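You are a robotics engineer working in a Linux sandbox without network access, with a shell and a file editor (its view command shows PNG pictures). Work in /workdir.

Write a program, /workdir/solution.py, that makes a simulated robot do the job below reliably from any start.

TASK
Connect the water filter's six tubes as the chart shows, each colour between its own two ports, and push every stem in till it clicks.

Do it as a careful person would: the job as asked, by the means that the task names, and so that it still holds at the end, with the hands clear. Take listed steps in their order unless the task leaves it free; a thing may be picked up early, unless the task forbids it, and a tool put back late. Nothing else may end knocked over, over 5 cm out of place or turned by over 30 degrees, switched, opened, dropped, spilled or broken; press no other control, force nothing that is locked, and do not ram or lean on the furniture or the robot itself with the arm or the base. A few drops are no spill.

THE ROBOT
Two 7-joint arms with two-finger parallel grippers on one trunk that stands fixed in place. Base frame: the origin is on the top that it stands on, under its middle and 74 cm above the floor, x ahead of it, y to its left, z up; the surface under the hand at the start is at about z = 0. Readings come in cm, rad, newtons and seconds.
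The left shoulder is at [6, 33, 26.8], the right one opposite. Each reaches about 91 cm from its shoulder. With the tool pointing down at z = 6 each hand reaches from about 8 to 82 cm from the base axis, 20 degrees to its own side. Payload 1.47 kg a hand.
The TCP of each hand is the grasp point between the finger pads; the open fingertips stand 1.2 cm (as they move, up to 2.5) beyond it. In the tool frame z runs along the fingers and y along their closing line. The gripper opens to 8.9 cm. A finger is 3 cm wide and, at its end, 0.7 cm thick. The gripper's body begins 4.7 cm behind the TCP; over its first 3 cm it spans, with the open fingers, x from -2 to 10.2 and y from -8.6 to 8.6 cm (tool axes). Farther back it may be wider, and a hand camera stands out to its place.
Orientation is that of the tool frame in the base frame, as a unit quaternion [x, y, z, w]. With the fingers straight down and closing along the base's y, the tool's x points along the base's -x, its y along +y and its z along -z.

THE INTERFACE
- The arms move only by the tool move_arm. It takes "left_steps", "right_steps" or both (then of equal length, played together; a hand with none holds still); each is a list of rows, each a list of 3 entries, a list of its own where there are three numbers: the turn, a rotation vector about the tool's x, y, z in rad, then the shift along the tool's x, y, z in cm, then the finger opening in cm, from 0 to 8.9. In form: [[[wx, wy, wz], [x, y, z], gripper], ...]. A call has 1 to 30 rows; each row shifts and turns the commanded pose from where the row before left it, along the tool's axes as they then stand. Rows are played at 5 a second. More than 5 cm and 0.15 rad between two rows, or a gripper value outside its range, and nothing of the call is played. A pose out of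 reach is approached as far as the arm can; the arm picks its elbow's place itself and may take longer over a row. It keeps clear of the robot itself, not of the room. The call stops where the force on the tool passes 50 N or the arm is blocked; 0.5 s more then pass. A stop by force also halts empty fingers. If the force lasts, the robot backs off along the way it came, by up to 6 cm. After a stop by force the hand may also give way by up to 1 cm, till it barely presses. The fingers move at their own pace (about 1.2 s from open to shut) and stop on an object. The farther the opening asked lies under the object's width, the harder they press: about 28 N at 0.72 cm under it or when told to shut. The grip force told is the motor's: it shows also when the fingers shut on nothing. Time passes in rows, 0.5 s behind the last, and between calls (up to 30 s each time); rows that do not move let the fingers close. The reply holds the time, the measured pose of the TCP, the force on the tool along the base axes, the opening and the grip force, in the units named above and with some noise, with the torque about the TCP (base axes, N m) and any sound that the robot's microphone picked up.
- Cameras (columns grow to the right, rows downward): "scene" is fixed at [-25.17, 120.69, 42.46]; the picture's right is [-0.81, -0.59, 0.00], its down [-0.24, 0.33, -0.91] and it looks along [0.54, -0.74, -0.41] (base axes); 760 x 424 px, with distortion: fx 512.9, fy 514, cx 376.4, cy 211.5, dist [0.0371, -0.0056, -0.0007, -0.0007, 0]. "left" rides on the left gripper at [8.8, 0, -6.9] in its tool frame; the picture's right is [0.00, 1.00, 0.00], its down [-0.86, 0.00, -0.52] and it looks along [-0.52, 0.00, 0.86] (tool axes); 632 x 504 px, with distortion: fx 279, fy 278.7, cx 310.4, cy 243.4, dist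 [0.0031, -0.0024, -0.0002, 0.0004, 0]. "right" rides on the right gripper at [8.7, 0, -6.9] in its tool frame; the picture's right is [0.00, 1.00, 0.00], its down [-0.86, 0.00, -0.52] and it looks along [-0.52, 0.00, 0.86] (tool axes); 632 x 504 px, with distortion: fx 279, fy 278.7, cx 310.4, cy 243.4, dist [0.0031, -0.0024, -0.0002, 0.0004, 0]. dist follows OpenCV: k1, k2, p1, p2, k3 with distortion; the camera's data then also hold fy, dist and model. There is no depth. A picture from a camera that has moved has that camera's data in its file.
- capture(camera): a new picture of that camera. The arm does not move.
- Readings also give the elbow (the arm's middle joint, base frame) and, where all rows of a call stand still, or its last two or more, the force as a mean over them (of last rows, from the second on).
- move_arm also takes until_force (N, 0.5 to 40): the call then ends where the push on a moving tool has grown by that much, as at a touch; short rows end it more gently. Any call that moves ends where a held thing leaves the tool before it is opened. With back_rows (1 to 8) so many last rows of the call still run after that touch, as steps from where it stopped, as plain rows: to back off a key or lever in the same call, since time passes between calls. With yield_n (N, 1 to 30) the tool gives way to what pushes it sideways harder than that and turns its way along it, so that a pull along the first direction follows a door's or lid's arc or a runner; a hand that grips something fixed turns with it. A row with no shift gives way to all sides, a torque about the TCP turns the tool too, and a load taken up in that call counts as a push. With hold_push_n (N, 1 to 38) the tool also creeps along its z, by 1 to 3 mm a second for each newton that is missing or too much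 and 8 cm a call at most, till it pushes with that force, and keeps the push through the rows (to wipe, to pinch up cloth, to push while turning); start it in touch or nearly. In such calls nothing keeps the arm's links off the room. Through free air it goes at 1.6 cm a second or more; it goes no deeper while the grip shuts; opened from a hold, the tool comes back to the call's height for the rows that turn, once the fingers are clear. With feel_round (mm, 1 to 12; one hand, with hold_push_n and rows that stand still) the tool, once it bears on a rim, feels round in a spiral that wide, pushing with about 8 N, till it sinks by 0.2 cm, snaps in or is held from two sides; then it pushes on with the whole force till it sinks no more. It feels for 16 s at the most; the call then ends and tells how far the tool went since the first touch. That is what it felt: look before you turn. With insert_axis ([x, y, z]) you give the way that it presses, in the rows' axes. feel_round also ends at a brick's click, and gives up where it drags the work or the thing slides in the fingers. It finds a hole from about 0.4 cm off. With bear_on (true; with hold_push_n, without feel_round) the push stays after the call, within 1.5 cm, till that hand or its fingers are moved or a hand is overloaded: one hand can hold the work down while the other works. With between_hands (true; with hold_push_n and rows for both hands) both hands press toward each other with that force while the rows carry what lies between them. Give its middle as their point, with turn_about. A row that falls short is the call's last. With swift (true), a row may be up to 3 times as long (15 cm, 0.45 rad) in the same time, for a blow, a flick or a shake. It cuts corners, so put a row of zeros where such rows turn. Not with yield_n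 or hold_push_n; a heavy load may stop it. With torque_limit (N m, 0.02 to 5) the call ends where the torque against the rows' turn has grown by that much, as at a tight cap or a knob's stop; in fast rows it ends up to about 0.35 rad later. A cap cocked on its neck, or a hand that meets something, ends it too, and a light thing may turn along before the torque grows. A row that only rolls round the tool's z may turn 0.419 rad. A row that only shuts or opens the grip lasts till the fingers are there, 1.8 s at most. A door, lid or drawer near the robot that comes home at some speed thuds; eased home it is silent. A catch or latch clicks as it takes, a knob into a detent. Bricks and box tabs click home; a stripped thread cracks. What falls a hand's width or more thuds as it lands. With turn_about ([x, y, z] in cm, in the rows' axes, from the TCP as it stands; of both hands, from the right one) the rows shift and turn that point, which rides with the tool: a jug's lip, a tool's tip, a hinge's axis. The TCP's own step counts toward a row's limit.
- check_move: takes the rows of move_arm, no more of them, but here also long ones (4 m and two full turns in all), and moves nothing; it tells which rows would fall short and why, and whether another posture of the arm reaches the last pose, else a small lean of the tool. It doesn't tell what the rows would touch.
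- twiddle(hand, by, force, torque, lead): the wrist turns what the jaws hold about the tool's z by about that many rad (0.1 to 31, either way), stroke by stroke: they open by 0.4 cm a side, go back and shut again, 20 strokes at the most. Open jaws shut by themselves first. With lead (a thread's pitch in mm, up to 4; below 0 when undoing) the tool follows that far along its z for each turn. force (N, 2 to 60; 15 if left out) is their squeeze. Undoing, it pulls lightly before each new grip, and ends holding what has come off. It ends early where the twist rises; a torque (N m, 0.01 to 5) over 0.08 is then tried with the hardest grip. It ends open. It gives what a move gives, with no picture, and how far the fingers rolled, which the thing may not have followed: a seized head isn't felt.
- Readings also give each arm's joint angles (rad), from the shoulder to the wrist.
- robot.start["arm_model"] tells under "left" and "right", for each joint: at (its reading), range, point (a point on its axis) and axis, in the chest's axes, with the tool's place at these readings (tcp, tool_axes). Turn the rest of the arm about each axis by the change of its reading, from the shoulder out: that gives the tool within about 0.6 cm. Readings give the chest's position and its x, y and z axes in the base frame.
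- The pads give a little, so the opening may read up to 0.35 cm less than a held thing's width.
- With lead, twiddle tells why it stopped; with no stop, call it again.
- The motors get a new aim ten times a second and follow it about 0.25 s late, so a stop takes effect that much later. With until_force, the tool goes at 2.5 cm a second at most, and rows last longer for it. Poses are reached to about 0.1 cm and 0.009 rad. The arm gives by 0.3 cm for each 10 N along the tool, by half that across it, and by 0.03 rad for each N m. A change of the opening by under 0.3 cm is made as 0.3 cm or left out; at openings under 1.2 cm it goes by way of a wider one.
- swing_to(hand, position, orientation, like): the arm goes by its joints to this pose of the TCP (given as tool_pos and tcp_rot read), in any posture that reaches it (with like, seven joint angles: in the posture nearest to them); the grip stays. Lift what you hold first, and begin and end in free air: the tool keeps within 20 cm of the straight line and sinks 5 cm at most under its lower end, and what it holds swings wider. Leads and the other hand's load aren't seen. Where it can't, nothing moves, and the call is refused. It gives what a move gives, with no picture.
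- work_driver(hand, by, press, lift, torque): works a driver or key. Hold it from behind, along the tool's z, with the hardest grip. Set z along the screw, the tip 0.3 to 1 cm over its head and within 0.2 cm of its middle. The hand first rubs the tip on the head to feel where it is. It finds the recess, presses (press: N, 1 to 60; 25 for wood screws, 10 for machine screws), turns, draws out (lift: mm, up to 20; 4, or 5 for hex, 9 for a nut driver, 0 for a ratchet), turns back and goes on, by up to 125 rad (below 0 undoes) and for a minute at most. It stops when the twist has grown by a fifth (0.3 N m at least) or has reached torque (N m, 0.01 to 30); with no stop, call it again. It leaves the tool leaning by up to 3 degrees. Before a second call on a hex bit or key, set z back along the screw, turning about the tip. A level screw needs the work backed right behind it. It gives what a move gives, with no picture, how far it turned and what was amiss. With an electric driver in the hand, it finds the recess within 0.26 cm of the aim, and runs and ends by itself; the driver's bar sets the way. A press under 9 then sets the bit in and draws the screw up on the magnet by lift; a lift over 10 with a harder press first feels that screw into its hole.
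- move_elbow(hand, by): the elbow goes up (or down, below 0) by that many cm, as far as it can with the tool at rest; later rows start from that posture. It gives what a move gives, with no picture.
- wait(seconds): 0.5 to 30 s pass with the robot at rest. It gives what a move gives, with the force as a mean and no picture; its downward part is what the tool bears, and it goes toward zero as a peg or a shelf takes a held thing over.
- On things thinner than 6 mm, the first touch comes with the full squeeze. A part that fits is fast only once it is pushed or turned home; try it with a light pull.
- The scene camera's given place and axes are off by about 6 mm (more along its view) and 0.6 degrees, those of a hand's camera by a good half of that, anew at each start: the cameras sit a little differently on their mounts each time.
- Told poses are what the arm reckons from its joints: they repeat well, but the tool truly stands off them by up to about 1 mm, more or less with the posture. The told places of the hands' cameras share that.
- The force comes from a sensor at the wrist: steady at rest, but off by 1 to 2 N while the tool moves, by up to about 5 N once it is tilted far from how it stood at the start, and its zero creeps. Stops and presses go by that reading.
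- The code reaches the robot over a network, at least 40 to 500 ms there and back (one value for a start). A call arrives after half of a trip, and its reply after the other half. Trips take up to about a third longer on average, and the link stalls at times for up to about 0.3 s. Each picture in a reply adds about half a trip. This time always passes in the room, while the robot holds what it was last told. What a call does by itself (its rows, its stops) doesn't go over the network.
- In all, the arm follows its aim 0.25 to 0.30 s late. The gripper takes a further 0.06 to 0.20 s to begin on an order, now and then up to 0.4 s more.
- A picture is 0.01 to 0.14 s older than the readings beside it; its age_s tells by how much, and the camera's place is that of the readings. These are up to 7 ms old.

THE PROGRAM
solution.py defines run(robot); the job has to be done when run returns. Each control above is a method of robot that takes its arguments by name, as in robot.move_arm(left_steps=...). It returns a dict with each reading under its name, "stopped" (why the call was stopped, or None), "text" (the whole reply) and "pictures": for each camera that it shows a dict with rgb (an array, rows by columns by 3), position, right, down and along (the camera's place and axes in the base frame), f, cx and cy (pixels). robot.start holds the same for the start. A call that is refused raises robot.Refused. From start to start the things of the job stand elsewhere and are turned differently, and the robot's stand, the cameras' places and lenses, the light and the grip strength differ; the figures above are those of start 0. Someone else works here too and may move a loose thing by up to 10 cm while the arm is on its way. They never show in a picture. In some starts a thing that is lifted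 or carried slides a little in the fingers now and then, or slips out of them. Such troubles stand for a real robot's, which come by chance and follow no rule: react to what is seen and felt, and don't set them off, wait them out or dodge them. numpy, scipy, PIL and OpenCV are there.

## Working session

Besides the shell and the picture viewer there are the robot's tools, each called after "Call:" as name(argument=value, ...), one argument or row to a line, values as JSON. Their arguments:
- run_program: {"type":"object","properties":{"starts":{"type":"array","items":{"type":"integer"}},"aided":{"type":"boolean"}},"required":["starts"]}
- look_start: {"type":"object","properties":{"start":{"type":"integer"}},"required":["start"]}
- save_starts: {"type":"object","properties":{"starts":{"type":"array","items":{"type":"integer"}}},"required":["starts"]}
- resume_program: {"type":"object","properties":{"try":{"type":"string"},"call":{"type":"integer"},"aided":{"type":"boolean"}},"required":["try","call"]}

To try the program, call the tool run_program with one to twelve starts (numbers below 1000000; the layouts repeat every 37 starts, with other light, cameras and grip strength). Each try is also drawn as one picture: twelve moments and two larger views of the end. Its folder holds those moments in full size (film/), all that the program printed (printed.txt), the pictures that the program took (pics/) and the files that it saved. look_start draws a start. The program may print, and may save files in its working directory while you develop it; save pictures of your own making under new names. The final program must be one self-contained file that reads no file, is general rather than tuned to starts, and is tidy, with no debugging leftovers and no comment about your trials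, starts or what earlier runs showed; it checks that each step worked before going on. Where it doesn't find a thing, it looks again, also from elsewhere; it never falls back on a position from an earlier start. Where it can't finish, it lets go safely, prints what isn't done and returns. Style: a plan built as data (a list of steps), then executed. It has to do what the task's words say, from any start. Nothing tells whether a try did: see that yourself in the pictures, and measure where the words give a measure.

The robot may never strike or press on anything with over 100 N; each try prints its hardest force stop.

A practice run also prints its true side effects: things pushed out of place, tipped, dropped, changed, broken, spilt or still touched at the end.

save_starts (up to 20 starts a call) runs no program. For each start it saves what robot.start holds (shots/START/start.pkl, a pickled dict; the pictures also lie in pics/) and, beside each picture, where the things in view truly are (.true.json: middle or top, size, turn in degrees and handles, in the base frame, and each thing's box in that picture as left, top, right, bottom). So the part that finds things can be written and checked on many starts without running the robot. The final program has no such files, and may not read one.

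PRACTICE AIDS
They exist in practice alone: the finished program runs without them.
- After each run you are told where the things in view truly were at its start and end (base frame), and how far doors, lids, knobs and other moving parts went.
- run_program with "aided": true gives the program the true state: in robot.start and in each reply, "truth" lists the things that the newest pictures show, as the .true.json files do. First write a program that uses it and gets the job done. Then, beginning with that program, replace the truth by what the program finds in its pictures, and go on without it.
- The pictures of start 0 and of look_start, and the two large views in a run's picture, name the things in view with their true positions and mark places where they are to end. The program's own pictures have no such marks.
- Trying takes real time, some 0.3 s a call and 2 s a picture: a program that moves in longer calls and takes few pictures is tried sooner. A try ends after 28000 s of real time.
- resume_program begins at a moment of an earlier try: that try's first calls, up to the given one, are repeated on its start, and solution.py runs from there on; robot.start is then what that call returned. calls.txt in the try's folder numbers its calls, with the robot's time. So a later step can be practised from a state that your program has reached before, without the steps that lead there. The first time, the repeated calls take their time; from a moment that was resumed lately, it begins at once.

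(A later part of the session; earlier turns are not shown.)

View /workdir/v/a.png

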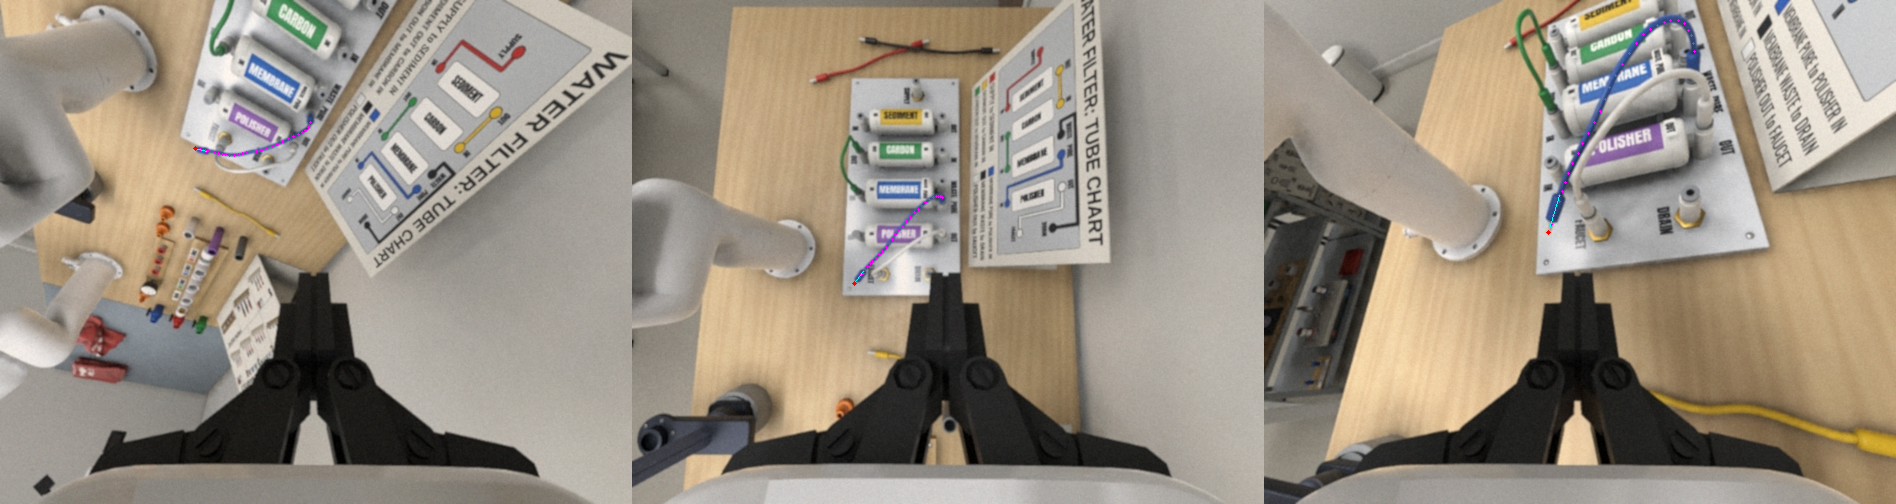

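```bash
cd /workdir && wc -l src/*.py && cat src/m_job.py && cat src/z_run.py
```

```text
  133 src/a_head.py
   96 src/b_kin.py
  114 src/c_view.py
  113 src/d_board.py
  219 src/e_tubes.py
  197 src/h_room.py
  101 src/i_arm.py
  277 src/j_grasp.py
  110 src/k_push.py
  382 src/m_job.py
   23 src/z_run.py
 1765 total
# ---------------------------------------------------------------- the job's steps

# Eye, target and the heading of the picture's foot, in the board's frame, for the views of its ports.
PORT_VIEWS = [((-6, 9, 31), (-2, 7, 6), 0), ((1, 2, 31), (0, 7, 6), 70), ((1, 14, 31), (0, 7, 6), -70),
              ((7, 0, 33), (0, 2, 6), -150), ((1, -3, 31), (0, -8, 6), -80), ((-5, -9, 31), (-1, -7, 6), 0)]
# Corners of the parts of the table on which to look for tubes, in the board's frame.
AREAS = [((-26, 24), (24, 44)), ((-26, -44), (24, -24)), ((-16, -26), (14, 4)), ((-16, -4), (14, 26)), ((-34, -14), (-12, 28))]
NEAR = 27  # from how far a free plug is seen well


def slanting(slant):
    """Directions all round that lean this far from straight up."""
    return np.cos(slant) * UP + np.sin(slant) * heading(np.radians(np.arange(0, 360, 30)))


class Job:
    """The steps of the plan, and what is known of the work so far."""

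    def __init__(self, robot):
        self.arm = Arm(robot)
        self.room = self.planner = self.chooser = None
        self.surveyed = False
        self.areas = list(AREAS)
        self.held = self.hold = None          # the colour of the tube in the fingers, and its plug's pose in them
        self.thickness = SHUT                 # how far apart the fingers are on what they hold
        self.trail = []                       # the postures and poses by which the held plug has been bent over
        self.offsets = [np.zeros(3)]          # how far from where the ports should be the stems have gone in
        self.moved, self.bent = set(), set()  # tubes that have been laid elsewhere, and that have been bent over

    # ---- steps

    def make_room(self):
        """Takes the right arm out of the way and lifts the left."""
        self.arm.park_other_hand()
        self.arm.opening = 0.0
        self.arm.nudge(UP * max(0, 38 - self.arm.aim[2, 3]))

    def survey(self):
        """Finds the board, its ports and the chart's stand, and where the camera truly sits."""
        arm = self.arm
        for eye in ((25, 48, 45), (28, 42, 50), (22, 54, 50)):
            arm.glide([arm.viewpoint(eye, (eye[0] + 1, eye[1], 6), heading(0.0))], 4.5, 0.14)
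            views = [arm.look()]
            rough = find_board(views[0])
            if rough is not None:
                break
        else:
            raise Trouble("the board is not seen")
        self.furnish(board_pose(*rough), views[0])
        for eye, target, foot in PORT_VIEWS:
            eye, target = place(self.room.board, np.array([eye, target]))
            tool = arm.viewpoint(eye, target, heading(rough[3] + np.radians(foot)))
            postures, price = self.planner.postures(tool[None, None], arm.joints)
            if np.isfinite(price[0]) and self.travel(postures[0, 0], tool):
                views.append(arm.look())
        board, arm.correction = calibrate(views, rough)
        arm.white = arm.white * white_of(views[0], board)
        self.furnish(board, views[0])
        self.surveyed = True

    def plug_in(self, colour, port, other_port):
        """Puts one end of a tube into this port, unless it is there already."""
        if port in self.room.filled:
            return
        if other_port in self.room.filled:
            self.bend_in(colour, port, other_port)
        else:
            self.fetch(colour, port, other_port)

    def inspect(self, side):
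        """Looks whether the plugs on one half of the board are still home, and notes those that are not."""
        room, views = self.room, []
        ports = [(colour, port) for colour, *pair in CHART for port in pair if side * PORTS[port][1] > 0]
        points = np.array([room.ports[port] + UP * height for _, port in ports for height in (0, PLUG)])
        for _ in range(3):
            views.append(self.view_of(points, 33, slanting(0.7), [view.eye for view in views]))
        for colour, port in ports:
            if port in room.filled and not sits_home(views, colour, room.ports[port]):
                note("  NOT HOME", colour, port)
                room.filled.remove(port)
                self.bent.add(colour)

    def withdraw(self):
        """Takes the hand up and away from the tubes."""
        self.view_of(port_points(self.room.board), 44, UP[None])

    def undone(self):
        """The plugs that are not home, by their tubes' colours and their ports."""
        return [(colour, port) for colour, *pair in CHART for port in pair if not self.surveyed or port not in self.room.filled]

    # ---- getting about

    def furnish(self, board, overview):
        self.room = Room(board, find_chart(overview, board))
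        self.planner = Planner(self.arm.kinematics, self.room)
        self.chooser = Chooser(self.planner)

    def travel(self, q, goal, lowest=0.0):
        """Swings the arm to a posture by a free way. Tells whether it got there."""
        stops = self.planner.route(self.arm.joints, q, self.arm.opening, self.room.others(self.held), lowest)
        return stops is not None and all(self.arm.swing(stop, goal if stop is q else None) for stop in stops)

    def carry(self, way, first, last):
        """Takes the held plug through these poses of a way."""
        arm, unloaded = self.arm, self.arm.force
        for q, plug in zip(way.postures[first:last], way.plugs[first:last]):
            self.trail.append((arm.joints, arm.aim))
            if not arm.swing(q, plug @ np.linalg.inv(way.hold)) or norm(arm.force - unloaded) > 8:
                self.chooser.failed.append(way.plugs[-1] @ np.linalg.inv(way.hold))
                raise Trouble("something holds the plug back")
            self.check_grip()

    def lift_to(self, way):
        """Lifts the held tube clear of everything and takes it to the start of a way."""
        tool = way.plugs[0] @ np.linalg.inv(way.hold)
        self.arm.nudge(UP * max(0, 31 - (self.arm.aim @ way.hold)[2, 3]), 2.5)
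        self.check_grip()
        if not self.travel(way.postures[0], tool, lowest=28):
            raise Trouble("the arm did not get through with the plug")

    # ---- looking

    def view_of(self, points, distance, wanted, earlier=()):
        """A picture of the points from about this far, from about one of the wanted directions."""
        self.arm.grip(0)
        for tool, q in self.chooser.viewpoints(self.arm, points, distance, wanted, earlier)[:5]:
            if self.travel(q, tool):
                return self.arm.look()
        raise Trouble("there is no place to look from")

    def find_loose(self, colour):
        """A sighting of a loose tube; other loose tubes that are seen on the way are noted."""
        room, sightings = self.room, []

        def grid(area):
            return place(room.board, level_grid(*area, 10, 1).reshape(-1, 3))

        if colour in room.tubes:
            middle = room.tubes[colour].mean(0)
            self.areas.sort(key=lambda area: norm(grid(area).mean(0) - middle))
        for area in list(self.areas):
            self.areas.append(self.areas.pop(self.areas.index(area)))
            views = [self.view_of(grid(area), 35, slanting(0.3))]
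            for _ in range(2):
                views = views + [self.view_of(grid(area), 35, slanting(0.3), [view.eye for view in views])]
                sightings.append(find_tube(views, colour, room))
                if sightings[-1].merit > LIKELY:
                    break
            self.note_others(colour, views)
            if sightings[-1].merit > LIKELY:
                break
        best = max(sightings, key=lambda sighting: sighting.merit)
        if not best.plugs:
            raise Trouble("the tube is not seen")
        room.tubes[colour] = best.line
        note("  loose", colour, best.merit, *best.plugs)
        return best

    def note_others(self, colour, views):
        """Notes where the other loose tubes lie, as far as these pictures tell."""
        room = self.room
        for other in sorted(self.loose() - {colour}):
            if other not in room.tubes or views[0].shows(views[0].project(room.tubes[other])[0]).mean() > 0.5:
                sighting = find_tube(views, other, room)
                if sighting.merit > LIKELY:
                    room.tubes[other] = sighting.line

    def loose(self):
        return {colour for colour, *ports in CHART if not self.room.filled.intersection(ports)}

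    def stands_up(self, colour):
        return LENGTHS[colour] < STANDS_UP and colour not in self.bent

    def lose_sight(self, colour, port):
        """Notes that a tube that sits in this port may be anywhere in its reach, and gives that reach."""
        reach = reach_of(self.room.outlet(port), LENGTHS[colour], 0.5 if self.stands_up(colour) else 2.3)
        self.room.tubes[colour] = reach.reshape(-1, 3)
        return reach

    def find_free(self, colour, port):
        """The free plug of a tube that sits in this port, and two pictures that show it, one from near."""
        room = self.room
        reach = np.r_[self.lose_sight(colour, port)[::3, 4::5, ::3].reshape(-1, 3), [room.outlet(port)]]
        points, distance, slant = (reach, NEAR, 1.0) if self.stands_up(colour) else (reach, 40, 0.4)
        views = [self.view_of(points, distance, slanting(slant))]
        for needed in np.linspace(CLEAR, SEEN, 6):
            views = views[-2:] + [self.view_of(points, distance, slanting(slant), [view.eye for view in views[-2:]])]
            courses = trace(views, colour, room, room.outlet(port), UP, LENGTHS[colour] + 1.6)
            plug, _, line, seen = plug_at_end(views, colour, *courses)
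            others = [view for view in views[:-1] if shown_by(view, colour, plug) > SEEN
                      and angle_between(view.eye - plug[:3, 3], views[-1].eye - plug[:3, 3]) > 0.5]
            note("  free", colour, plug, seen, np.array([shown_by(view, colour, plug) for view in views]), len(others), norm(views[-1].eye - plug[:3, 3]))
            if seen > 0.25 and distance == NEAR and others and shown_by(views[-1], colour, plug) > needed:
                room.tubes[colour] = resampled(line, 0.5)
                return plug, [others[-1], views[-1]]
            points, distance, slant = (line[len(line) // 2::2], NEAR, 0.8) if seen > 0.25 else (reach, 40, 0.4)
        raise Trouble("the free plug is not seen")

    def look_across(self, colour, way, views):
        """The frame of a hanging plug once it is at rest, from a close look across the hand's way to it."""
        plug = first = way.plugs[1]
        wanted = about_axis(plug, np.radians([-90, -75, -60, 60, 75, 90]))[:, :3, 0]
        last_eye = (way.plugs[0] @ np.linalg.inv(way.hold) @ self.arm.mount)[:3, 3]
        view = self.view_of(np.linspace(plug[:3, 3], rear(plug), 3), 19, wanted, [last_eye])
        for _ in range(12):
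            plug, _ = fit_plug([view], colour, plug, (0.6, 0.6, 0.6, 0.12, 0.12), rounds=16)
            view = self.arm.look(1.0)
            later, score = fit_plug([view], colour, plug, (0.2, 0.2, 0.2, 0.03, 0.03))
            note("  across", later, score, "drift", apart(view, plug, later), apart(view, first, later))
            if score < SEEN or apart(view, first, later) > 0.8:
                raise Trouble("the plug is not where it was")
            if apart(view, plug, later) < 0.08:
                return fit_plug([view] + views, colour, later, ROUGH)[0], [view] + views
        raise Trouble("the plug does not come to rest")

    # ---- handling plugs

    def fetch(self, colour, port, other_port):
        """Picks a loose tube up and plugs it in; one that lies badly is first laid somewhere better."""
        room, arm = self.room, self.arm
        for _ in range(2):
            tube = self.find_loose(colour)
            ways = self.chooser.first_end(colour, tube.plugs, port, room.ports[other_port] - room.ports[port], arm.joints)
            price = ways[0].price if ways else np.inf
            if (ways and (price < 10 or colour in self.moved)) or not self.lay_elsewhere(colour, tube, price - 4):
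                break
        else:
            raise Trouble("the tube still lies badly")
        if not ways:
            raise Trouble("there is no way to take the tube")
        taking, bringing = ways
        note("first", colour, port, taking.price, bringing.price, taking.hold, taking.plugs[1], bringing.plugs[-1], taking.postures[1], bringing.postures[-1])
        self.take(colour, taking, tube.views)
        self.lift_to(bringing)
        self.carry(bringing, 1, -1)
        self.insert(port)
        self.lose_sight(colour, port)

    def lay_elsewhere(self, colour, tube, limit):
        """Lays a loose tube on a free part of the table, if it can be taken for this price. Tells whether it did."""
        by_plug = self.chooser.any_grasp(colour, tube.plugs, self.arm.joints)
        by_tube = self.chooser.tube_grasp(colour, self.arm.joints)
        way = cheapest([(by_plug, 0), (by_tube, 0)])
        if way is None or way.price > limit:
            return False
        note("move", colour, way.price, way.hold, way.plugs[1], way.postures[1])
        if by_plug and way.hold is by_plug.hold:
            self.take(colour, way, tube.views)
        else:
            self.approach(way)
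            self.close_on(colour, way.plugs[1], way.hold, 1.6 * TUBE_RADIUS, beyond=0.6)
        self.moved.add(colour)
        self.lay_down()
        return True

    def bend_in(self, colour, port, first_port):
        """Takes the free plug of a tube, bends the tube over and plugs it in."""
        room, arm = self.room, self.arm
        plug, views = self.find_free(colour, first_port)
        way = self.chooser.second_end(colour, plug, port, first_port, arm.joints)
        if way is None:
            raise Trouble("there is no way to take the free plug")
        note("second", colour, port, way.price, way.hold, way.plugs[1], way.plugs[-1], way.postures[1], way.postures[-1])
        plug, views = self.look_across(colour, way, views)
        self.take(colour, way._replace(plugs=np.r_[[backed_off(plug, STAND_OFF), plug], way.plugs[2:]]), views)
        self.bent.add(colour)
        self.carry(way, 2, -1)
        self.insert(port)
        room.tubes[colour] = arch(room.outlet(first_port), room.outlet(port), -UP, LENGTHS[colour], np.linspace(0, 1, 50))

    def approach(self, way):
        """Goes to the start of a way and opens the fingers. The grasp counts as failed till it has worked."""
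        tools = way.plugs[:2] @ np.linalg.inv(way.hold)
        self.chooser.failed.append(tools[1])
        if not self.travel(way.postures[0], tools[0]):
            raise Trouble("there is no free way to the plug")
        self.arm.grip(WIDE)

    def take(self, colour, way, views):
        """Goes near a plug, looks at it once more and grips it."""
        self.approach(way)
        view = self.arm.look()
        plug, _ = fit_plug([view] + views, colour, way.plugs[1], ROUGH, rounds=18)
        _, best = fit_plug([view], colour, plug, ROUGH)
        note("  last look", plug, shown_by(view, colour, plug), best, np.array([shown_by(v, colour, plug) for v in views]), "moved", (plug[:3, 3] - way.plugs[1][:3, 3]) @ plug[:3, :3])
        if shown_by(view, colour, plug) < max(SEEN, 0.75 * best):
            raise Trouble("the plug is not where it was")
        self.close_on(colour, self.room.settled(plug), way.hold, SHUT)
        note(self.watch())

    def close_on(self, colour, plug, hold, thickness, beyond=0.0):
        """Brings the fingers into this hold on a plug, or up to so far beyond till they touch, and shuts them."""
        arm, from_plug, side = self.arm, np.linalg.inv(hold), plug[:3, 0]
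        tools = backed_off(plug, np.linspace(0, 0.4, 9)[:, None]) @ from_plug
        clear = self.planner.hand_room(tools, AJAR) > 0.03
        if not clear.any():
            raise Trouble("there is no room for the fingers")
        tool = tools[clear.argmax()]
        arm.opening = AJAR
        arm.glide([backed_off(plug, 1.8) @ from_plug], 1.2, rest=1)
        miss = (arm.aim - arm.pose)[:3, 3]
        if not arm.glide([shifted(tool, 0.6 * miss - beyond * side)], 0.4, until_force=8):
            note("  met", (arm.pose - tool)[:3, 3], arm.force)
            if norm((arm.pose - tool)[:3, 3]) > 0.3 + beyond:
                raise Trouble("the fingers met something")
            arm.nudge(0.08 * side)
        arm.grip(0)
        self.held, self.hold, self.thickness, self.trail = colour, hold, thickness, []
        note("  width", arm.width)
        self.check_grip()
        self.chooser.failed.pop()

    def check_grip(self):
        if abs(self.arm.width - self.thickness) > 0.22:
            raise Trouble("the tube is not in the fingers as it should be")

    def insert(self, name):
        """Seats the held plug in the port under it, and lets go."""
        arm, port = self.arm, self.room.ports[name]
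        self.chooser.failed.append(shifted(arm.aim, -UP * (HOVER + STEM)))
        if self.hold[0, 2] > 0:
            slid = slide_in_fingers(arm.look(), self.hold)
            note("  held", slid, self.watch(False))
            self.hold = shifted(self.hold, self.hold[:3, 2] * slid * (abs(slid) > 0.15))
        arm.rest()
        self.offsets.append(seat(arm, port, self.hold, np.mean(self.offsets, 0)))
        self.room.filled.add(name)
        self.chooser.failed.pop()
        self.let_go()

    def let_go(self):
        """Opens the fingers a little and draws them off the plug, feeling for a way out if they are caught."""
        arm, side = self.arm, (self.arm.aim @ self.hold)[:3, 0]
        arm.grip(LOOSE)
        self.held = self.hold = None
        if not arm.glide([shifted(arm.aim, 2.5 * side + 3 * UP), shifted(arm.aim, 6 * side + 6 * UP)], 0.5, until_force=8):
            note("  CAUGHT", arm.force, arm.reply["stopped"])
            for way in (-arm.aim[:3, 2], side, UP):
                arm.nudge(4 * way, 0.5, until_force=6)

    def lay_down(self):
        """Lays the held tube on a free part of the table."""
        colour = self.held
        way = self.chooser.lay_down(colour, self.hold, self.arm.aim @ self.hold, self.arm.joints)
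        if way is None:
            raise Trouble("there is no place to lay the tube down")
        note("lay", way.price, way.plugs[-1], way.postures[-1])
        self.lift_to(way)
        self.carry(way, 1, None)
        self.let_go()
        tip, along = way.plugs[-1][:3, 3], way.plugs[-1][:3, 2]
        self.room.tubes[colour] = np.linspace(tip, tip - along * (LENGTHS[colour] + 2 * PLUG), 60)

    def recover(self):
        """After a step has failed: gets clear of things and lets go of what the fingers hold."""
        arm = self.arm
        if self.held and arm.width > 0.25:
            arm.nudge(UP * 2.5, 0.5)
            if self.held in self.loose():
                try:
                    return self.lay_down()
                except Trouble:
                    arm.nudge(UP * min(0, 10 - arm.aim[2, 3]), 1.0, until_force=6)
            else:
                for q, tool in self.trail[:1:-1]:
                    arm.swing(q, tool)
            self.let_go()
        else:
            self.held = self.hold = None
            arm.grip(max(arm.opening, LOOSE))
            arm.nudge(4 * unit(UP - arm.aim[:3, 2]), 1.0, until_force=15)


# ---------------------------------------------------------------- the plan

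TRIES, ROUNDS = 4, 3

PREPARATION = [("make_room",), ("survey",)]
WORK = [("plug_in", colour, *ports) for colour, a, b in CHART for ports in ((a, b), (b, a))]
WORK += [("inspect", 1), ("inspect", -1), ("withdraw",)]


def carry_out(job, plan):
    """Does the steps of a plan, each in a few tries at most."""
    for step, *arguments in plan:
        for _ in range(TRIES):
            try:
                getattr(job, step)(*arguments)
                break
            except (Trouble, job.arm.robot.Refused, ValueError) as trouble:
                print(step, *arguments, "-", trouble)
                with suppress(Trouble, job.arm.robot.Refused, ValueError):
                    job.recover()


def run(robot):
    job = Job(robot)
    carry_out(job, PREPARATION)
    for _ in range(ROUNDS):
        if job.surveyed and job.undone():
            carry_out(job, WORK)
    for colour, port in job.undone():
        print(f"Not done: the {colour} tube is not plugged into {port}.")
    if not job.undone():
        print("All twelve stems have clicked home.")
```

```bash
cd /workdir && cat src/j_grasp.py && cat t43.py && cat mk.sh && cat dev/r6.py
```

```text
# ---------------------------------------------------------------- choosing grasps and ways

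SHUT, LOOSE, AJAR, WIDE = 1.4, 2.0, 2.6, 4.4  # the fingers' gap on a plug, to leave one, pass over one and see one
HOVER = 1.5                                   # the tip's height over a port before it is aimed
STAND_OFF = 6                                 # from how far the hand takes its last look at a plug

# A way to take a plug and move it: the plug's poses from where it is on, with the postures for them.
Way = namedtuple("Way", "price hold plugs postures")


def hold_pose(lean, depth, jut):
    """A plug's pose in the tool frame, with its x toward the hand.

    The plug leans from the fingers' line toward the camera, its axis lies depth inside their
    outermost corner, and its sleeve juts out past their foremost one.
    """
    along = np.array([np.sin(lean), 0, np.cos(lean)])
    side = np.sign(lean) * np.array([np.cos(lean), 0, -np.sin(lean)])
    corners = np.array([[-FINGER_HALF, 0, FINGERTIP], [FINGER_HALF, 0, FINGERTIP]])
    tip = along * ((corners @ along).max() + jut + STEM) + side * ((corners @ side).min() + depth)
    return frame(tip, along, side)


# Holds with their prices: for a plug that lies on the table, for one in the air, and just to move one.
LOW_HOLDS = [(hold_pose(np.radians(lean), 0.6, jut), price + extra)
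             for lean, price in ((27, 0), (34, 0.6)) for jut, extra in ((-0.2, 0), (0.15, 1.0))]
AIR_HOLDS = [(hold_pose(np.radians(lean), depth, jut), price + 1.5 * (jut - 0.2))
             for lean, depth, price in ((32, 1.7, 0), (45, 1.6, 0), (60, 1.5, 0.3), (-50, 1.6, 0.3), (-62, 1.5, 0), (-75, 1.5, 0))
             for jut in (0.2, 0.7)] + [(hold, price + 1.5) for hold, price in LOW_HOLDS[2:]]
MOVING_HOLDS = [(hold_pose(np.radians(side * lean), depth, jut), price)
                for lean, depth, jut, price in ((90, 0.55, -0.1, 0), (65, 0.6, -1.2, 0.3), (115, 0.6, 1.0, 0.3), (90, 0.2, -0.1, 2))
                for side in (1, -1)]


def about_axis(plug, angles):
    """The plug's frame, turned about its own axis by each of the angles."""
    return plug @ pose(turns(UP, angles), np.zeros(3))


def over_port(port, sides, height):
    """Poses of a plug that points down at a port, with the hand on these sides of it."""
    return frame(port + UP * height, -UP, heading(sides))


def way_down(port, sides, aside):
    """Poses of a plug from high up to its seat; it starts tilted, so that its tube hangs away from the hand."""
    tilted = over_port(port + aside, sides, 27) @ pose(rotation([0, np.radians(40), 0]), np.zeros(3))
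    return np.stack([tilted, over_port(port + 0.7 * aside, sides, 19), over_port(port + 0.3 * aside, sides, 9),
                     over_port(port, sides, HOVER), over_port(port, sides, -STEM)], 1)


def backed_off(plugs, distance):
    """The plugs' frames, moved toward the side on which the hand is."""
    return shifted(plugs, distance * plugs[..., :3, 0])


def bend_over(starts, goals, outlet, length, lifts, circling, steps=14):
    """Paths for the free plug of a tube that leaves the outlet upward, and the twist that each ends with.

    The tube keeps close to an even arc, whose bend is a level vector as long as the arc's angle. The bend
    goes straight over to the goal's or circles round to it, and the plug rises on the way by the lift.
    """
    t = np.linspace(0, 1, steps + 1)[:, None]

    def blend(pairs):
        return pairs[:, :1] * (1 - t) + pairs[:, 1:] * t

    def tipped(bends):
        return rotation(np.cross(UP, bends))

    def even_chord(bends):
        return length * np.sinc(norm(bends) / (2 * np.pi))[..., None] * UP

    ends = np.stack([starts, goals], 1)
    chords, along = rear(ends) - outlet, ends[..., :3, 2]
    bearing = np.unwrap(np.arctan2(chords[..., 1], chords[..., 0]))[..., None]
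    angle = np.arctan2((along * heading(bearing[..., 0])).sum(-1), along[..., 2])[..., None]
    angle = (angle + np.pi / 2) % (2 * np.pi) - np.pi / 2
    bend = angle * heading(bearing[..., 0])
    bends = np.where(circling[:, None, None], blend(angle) * heading(blend(bearing)[..., 0]), blend(bend))
    rest = np.swapaxes(tipped(bend), -1, -2) @ ends[..., :3, :3]
    twist = spin_between(rest[:, 0], rest[:, 1])
    R = tipped(bends) @ rotation(twist[:, None] * t) @ rest[:, :1]
    uneven = np.einsum("...ji,...j", tipped(bend / 2), chords) - even_chord(bend)
    chord = np.einsum("...ij,...j", tipped(bends / 2), even_chord(bends) + blend(uneven))
    reach = np.minimum(norm(chord), np.maximum(norm(chords[:, :1]), length - 1.5))[..., None]
    chord = reach * unit(chord + lifts[:, None, None] * np.sin(np.pi * t) ** 0.6 * UP)
    return pose(R, outlet + chord + PLUG * R[..., 2]), norm(twist)


def tangle(outlet, plugs, hold, length):
    """How deep the hand reaches into the course of the tube whose plug it holds at these poses."""
    line = arch(outlet, rear(plugs), plugs[..., :3, 2], length, np.linspace(0.2, 0.9, 9))
    line = place(hold @ np.linalg.inv(plugs), line)
    depth = np.zeros(line.shape[:-1])
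    for ball in hand_balls(SHUT):
        depth = np.maximum(depth, ball[3] + TUBE_RADIUS - norm(line - ball[:3]))
    return depth.max(-1)


def tightness(spare, wanted):
    """A price for having less room than wanted."""
    return np.where(spare < 0.03, np.inf, 4 * np.maximum(1 - spare / wanted, 0) ** 2)


def cheapest(ways):
    """The best of these ways, each given with an extra price, or None."""
    return min((way._replace(price=way.price + extra) for way, extra in ways if way), key=lambda way: way.price, default=None)


SKY = np.concatenate([np.cos(rise) * heading(np.linspace(0, 2 * np.pi, n, endpoint=False)) + np.sin(rise) * UP
                      for rise, n in zip(np.radians([90, 76, 62, 47, 32, 16, 0]), (1, 8, 12, 16, 18, 20, 20))])


class Chooser:
    """Picks where to look from, how to take a plug and how to bring it to its place."""

    def __init__(self, planner):
        self.planner, self.room = planner, planner.room
        self.failed = []

    def again(self, tools):
        """A price for poses of the hand like those that have failed."""
        return sum((4 * (np.linalg.norm(tools[:, :3, 3] - other[:3, 3], axis=1) < 2)
                    * (np.linalg.norm(tools[:, :3, :3] - other[:3, :3], axis=(1, 2)) < 0.5) for other in self.failed), 0)

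    def grasp_prices(self, plugs, hold, colour):
        """Prices for taking the plug from the x side of each of these frames."""
        tools = np.stack([backed_off(plugs, d) for d in (0, 1.5, 4, STAND_OFF)], 1) @ np.linalg.inv(hold)
        spare = np.minimum(self.planner.hand_room(tools[:, :3], AJAR).min(1), self.planner.hand_room(tools[:, 3], WIDE))
        balls = hand_balls(AJAR)
        middles, others = place(tools, balls[:, :3]), self.room.others(colour)
        fingers = self.room.brushing(middles[..., :FINGER_BALLS, :], balls[:FINGER_BALLS, 3], others)
        body = self.room.brushing(middles[..., FINGER_BALLS:, :], balls[FINGER_BALLS:, 3], self.room.tubes.values())
        return tightness(spare, 0.1) + 8 * fingers.max(1) ** 2 + 1.5 * body.max(1) + self.again(tools[:, 0])

    def seat_prices(self, port, sides, hold, colour, toward):
        """Prices for pushing the plug home with the hand on these sides, its tube bending toward a direction."""
        plugs = np.stack([over_port(self.room.ports[port], sides, h) for h in (-STEM, HOVER)], 1)
        tools = np.concatenate([plugs, backed_off(plugs[:, 1:], 2.5)], 1) @ np.linalg.inv(hold)
        spare = np.minimum(self.planner.hand_room(tools[:, :2], SHUT).min(1), self.planner.hand_room(tools, LOOSE).min(1))
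        brushing = self.planner.hand_brushing(tools, AJAR, self.room.others(colour)).max(1)
        facing = heading(sides) @ unit(toward)
        price = tightness(spare, 0.4) + 1.2 * brushing + self.again(tools[:, 0])
        return price + 0.5 * (1 + facing) + 6 * np.maximum(facing, 0) ** 2

    def pick_up(self, colour, plugs, hold, near):
        """The best way to take one of these loose plugs in this hold, or None."""
        rolls = np.radians([0, -7, 7, -14, 14, -30, 30])
        frames = np.concatenate([about_axis(frame(p[:3, 3], p[:3, 2], UP + 1e-3), rolls) for p in plugs])
        prices = self.grasp_prices(frames, hold, colour) + 8 * (1 - np.cos(np.tile(rolls, len(plugs))))
        paths = np.stack([backed_off(frames, STAND_OFF), frames, shifted(frames, UP * 12)], 1)
        for price, k, postures in self.planner.ranked(paths @ np.linalg.inv(hold), prices, near, lead=1):
            return Way(price, hold, paths[k], postures)

    def bring_in(self, colour, port, toward, hold, near):
        """The best way down to a port for the plug of a loose tube, or None."""
        sides, point = np.radians(np.arange(0, 360, 15)), self.room.ports[port]
        outward = unit((point - self.planner.kinematics.points[0]) * [1, 1, 0])
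        paths = np.concatenate([way_down(point, sides, aside * outward) for aside in (0, 12, -10)])
        tools = paths @ np.linalg.inv(hold)
        prices = (self.seat_prices(port, sides, hold, colour, toward) + np.array([[0], [0.3], [0.6]])).ravel()
        prices += tightness(self.planner.hand_room(tools[:, :3], SHUT).min(1), 2)
        prices += 0.5 * self.planner.hand_brushing(tools[:, :3], SHUT, self.room.others(colour)).max(1)
        for price, k, postures in self.planner.ranked(tools, prices, near, lead=4, batch=12):
            return Way(price, hold, paths[k], postures)

    def first_end(self, colour, plugs, port, toward, near):
        """The best ways to pick a loose tube up and to bring it in to its port, or None."""
        found = []
        for hold, price in LOW_HOLDS:
            taking = self.pick_up(colour, plugs, hold, near)
            bringing = taking and self.bring_in(colour, port, toward, hold, near)
            if bringing:
                found.append((taking._replace(price=taking.price + price), bringing))
        return min(found, key=lambda ways: ways[0].price + ways[1].price, default=None)

    def any_grasp(self, colour, plugs, near):
        """The best way to take a loose tube by a plug just to move it, or None."""
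        return cheapest((self.pick_up(colour, plugs, hold, near), price) for hold, price in MOVING_HOLDS)

    def tube_grasp(self, colour, near):
        """The best way to take a loose tube between its plugs, or None. The tube is reckoned as if it were straight."""
        line, found = self.room.tubes[colour], []
        for k in range(14, len(line) - 14, 4):
            along, from_tip = unit(line[k - 3] - line[k + 3]), 0.5 * k
            point = line[k] + UP * max(0, 0.6 - self.room.distance(line[k, None])[0])
            for lean in (np.pi / 2, -np.pi / 2):
                hold = hold_pose(lean, 0.4, from_tip - FINGER_HALF - STEM)
                way = self.pick_up(colour, [frame(point + from_tip * along, along, UP)], hold, near)
                found.append((way, 3 + 0.03 * abs(k - len(line) / 2)))
        return cheapest(found)

    def lay_down(self, colour, hold, now, near):
        """The best way to lay the held tube down beside the board, or None."""
        length = LENGTHS[colour] + 2 * PLUG
        spots = [(x + way * length / 2, side * y, way) for x in (-8, -2, 4) for side in (-1, 1)
                 for y in (32, 34.5, 37) for way in (-1, 1)]
        plugs = self.room.board @ np.array([frame([x, y, 1], [way, 0, 0], UP) for x, y, way in spots])
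        lines = plugs[:, None, :3, 3] - plugs[:, None, :3, 2] * np.linspace(0, length, 30)[:, None]
        prices = self.grasp_prices(plugs, LOW_HOLDS[0][0], colour) + self.grasp_prices(plugs, hold, colour)
        prices += self.room.brushing(lines, 2.0, self.room.others(colour))
        prices += 0.05 * np.linalg.norm(plugs[:, :3, 3] - now[:3, 3], axis=1) + angle_between(plugs[:, :3, 2], now[:3, 2])
        paths = np.stack([shifted(plugs, height * UP - 0.45 * height * plugs[:, :3, 2]) for height in (26, 16, 7, 0)], 1)
        for price, k, postures in self.planner.ranked(paths @ np.linalg.inv(hold), prices, near, lead=3, batch=12):
            return Way(price, hold, paths[k], postures)

    def second_end(self, colour, plug, port, first_port, near):
        """The best way to take the free plug and bend it over to its port, or None."""
        angles = np.radians(np.arange(0, 360, 15))
        frames = about_axis(frame(plug[:3, 3], plug[:3, 2], UP + 1e-3), angles)
        outlet, goals = self.room.outlet(first_port), over_port(self.room.ports[port], angles, HOVER)
        toward = self.room.ports[first_port] - self.room.ports[port]
        options = []
        for number, (hold, price) in enumerate(AIR_HOLDS):
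            taking = self.reachable(frames @ np.linalg.inv(hold), self.grasp_prices(frames, hold, colour), near)
            seating = taking and self.reachable(goals @ np.linalg.inv(hold),
                                                self.seat_prices(port, angles, hold, colour, toward), near)
            options += [(price + a + b + 0.04 * lift, number, i, j, lift, circling)
                        for i, a in taking for j, b in seating for lift in (2, 7, 14) for circling in (0, 1)]
        if not options:
            return None
        options = np.array(sorted(options)[:6000])
        prices, (numbers, i, j) = options[:, 0], options[:, 1:4].T.astype(int)
        paths, twist = bend_over(frames[i], goals[j], outlet, LENGTHS[colour], options[:, 4], options[:, 5] > 0)
        sweep = norm(spin_between(paths[:, :-1], paths[:, 1:])).sum(1)
        prices = prices + 0.3 * twist ** 2 + 0.3 * sweep
        some = np.argsort(prices)[:900]
        paths, prices, numbers = paths[some], prices[some], numbers[some]
        holds = np.array([hold for hold, _ in AIR_HOLDS])[numbers, None]
        tangled = tangle(outlet, paths[:, 2::2], holds, LENGTHS[colour])
        prices += 0.6 * tangled.max(1) ** 2
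        paths = np.concatenate([backed_off(paths[:, :1], STAND_OFF), paths, shifted(paths[:, -1:], -UP * (HOVER + STEM))], 1)
        tools = paths @ np.linalg.inv(holds)
        between, others = tools[:, 2:-2], self.room.others(colour)
        body = paths[:, 2:-2, None, :3, 3] - paths[:, 2:-2, None, :3, 2] * np.array([0.3, 2.3, 4])[:, None]
        prices = prices + tightness(self.planner.hand_room(between, SHUT).min(1), 1.5)
        prices += tightness(self.room.distance(body).min((1, 2)) - 0.4, 1.0)
        prices += 0.6 * self.planner.hand_brushing(between, SHUT, others).max(1)
        prices += 4 * self.room.brushing(body, 0.7, others).max(1)
        for price, k, postures in self.planner.ranked(tools, prices, near, lead=len(tools[0]) - 1):
            note("    twist", twist[some][k], "sweep", sweep[some][k], "lift", options[some][k, 4:], "tangle", tangled[k])
            return Way(price, AIR_HOLDS[numbers[k]][0], paths[k], postures)

    def reachable(self, tools, prices, near):
        """Numbers and prices of the tool poses that the arm can take up."""
        some = np.flatnonzero(prices < prices.min() + 8)
        if len(some) == 0:
            return []
        strain = self.planner.postures(tools[some, None], near)[1]
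        return [(k, prices[k] + 0.3 * s) for k, s in zip(some, strain) if np.isfinite(s)]

    def viewpoints(self, arm, points, distance, wanted, earlier):
        """Poses and postures that show the points, best first: from about one of the wanted directions,
        and from another than the earlier eyes."""
        target = (points.min(0) + points.max(0)) / 2
        ways = np.r_[wanted, SKY]
        prices = 6 * angle_between(ways[:, None], wanted).min(1) ** 2
        for eye in earlier:
            prices += 15 * np.maximum(0.6 - angle_between(ways, eye - target), 0)
        some = np.argsort(prices)[:40]
        eyes, prices = target + distance * np.r_[ways[some], 1.2 * ways[some]], np.r_[prices[some], prices[some] + 0.8]
        sights = points[:, None] + (eyes[:, None, None] - points[:, None]) * np.linspace(0.1, 0.9, 9)[:, None]
        prices += 8 * np.mean(self.room.distance(sights).min(2) < 0.2, 1)
        first, second = across(unit(target - eyes))
        roll = np.radians(np.arange(0, 360, 30))[:, None, None]
        tools = arm.viewpoint(eyes, target, np.cos(roll) * first + np.sin(roll) * second).reshape(-1, 4, 4)
        pixels, _ = arm.view.project(place(arm.view.tool @ np.linalg.inv(tools), points))
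        prices = np.tile(prices, len(roll)) + 20 * np.mean(~arm.view.shows(pixels, margin=12), 1)
        prices += 0.6 * norm(spin_between(arm.pose, tools))
        some = np.argsort(prices)[:400]
        tools, prices, sights = tools[some], prices[some], sights[some % len(eyes)]
        prices += tightness(self.planner.hand_room(tools, arm.opening) - 1.5, 2)
        prices += 6 * self.planner.hand_brushing(tools, arm.opening + 3, self.room.tubes.values())
        found = [(price + 20 * self.planner.arm_hides(postures[0], sights[k]), k, postures[0]) for price, k, postures
                 in islice(self.planner.ranked(tools[:, None], prices, arm.joints, batch=24), 24)]
        return [(tools[k], q) for _, k, q in sorted(found, key=lambda entry: entry[:2])]
from ds import *
job=state('runs/018_start14/state268.pkl'); C=job.chooser; room=job.room
g=[g for g in groups('find_free blue','018_start14')][0]; V=[mk(d) for d in g['views'][:3]]; c='blue'; port='membrane pure'
lines,seen=trace(V,c,room,room.outlet(port),UP,LENGTHS[c]+1.6); plug,score,line,sn=plug_at_end(V,c,lines,seen); room.tubes[c]=resampled(line,.5)
print(show(plug),[show(p) for p in true_plugs(V[-1].truth,c)]); print(line[::3])
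angles=np.radians(np.arange(0,360,15)); frames=about_axis(frame(plug[:3,3],plug[:3,2],UP+1e-3),angles)
for hold,pr in AIR_HOLDS:
    p=C.grasp_prices(frames,hold,c); r=C.reachable(frames@np.linalg.inv(hold),p,job.arm.joints)
    print(lean(hold),[(int(k*15),round(float(x),1)) for k,x in enumerate(p) if np.isfinite(x)],'->',[(int(k*15),round(float(x),1)) for k,x in r])
print(C.second_end(c,plug,'polisher in',port,job.arm.joints))
w=C.tube_grasp(c,job.arm.joints); print(w.price,show(w.hold),show(w.plugs[1]@np.linalg.inv(w.hold)))
cv2.imwrite('v/a.png',sheet([draw(v,[plug],[line]) for v in V],3))
#!/bin/bash
cd /workdir; cat src/[a-y]_*.py dev/aid.py "$@" > solution.py; python3 -c "import ast;ast.parse(open('/workdir/solution.py').read())"
def run(robot):
    execute(robot, PREPARATION + WORK, Aided, tries=4, rounds=2)
```

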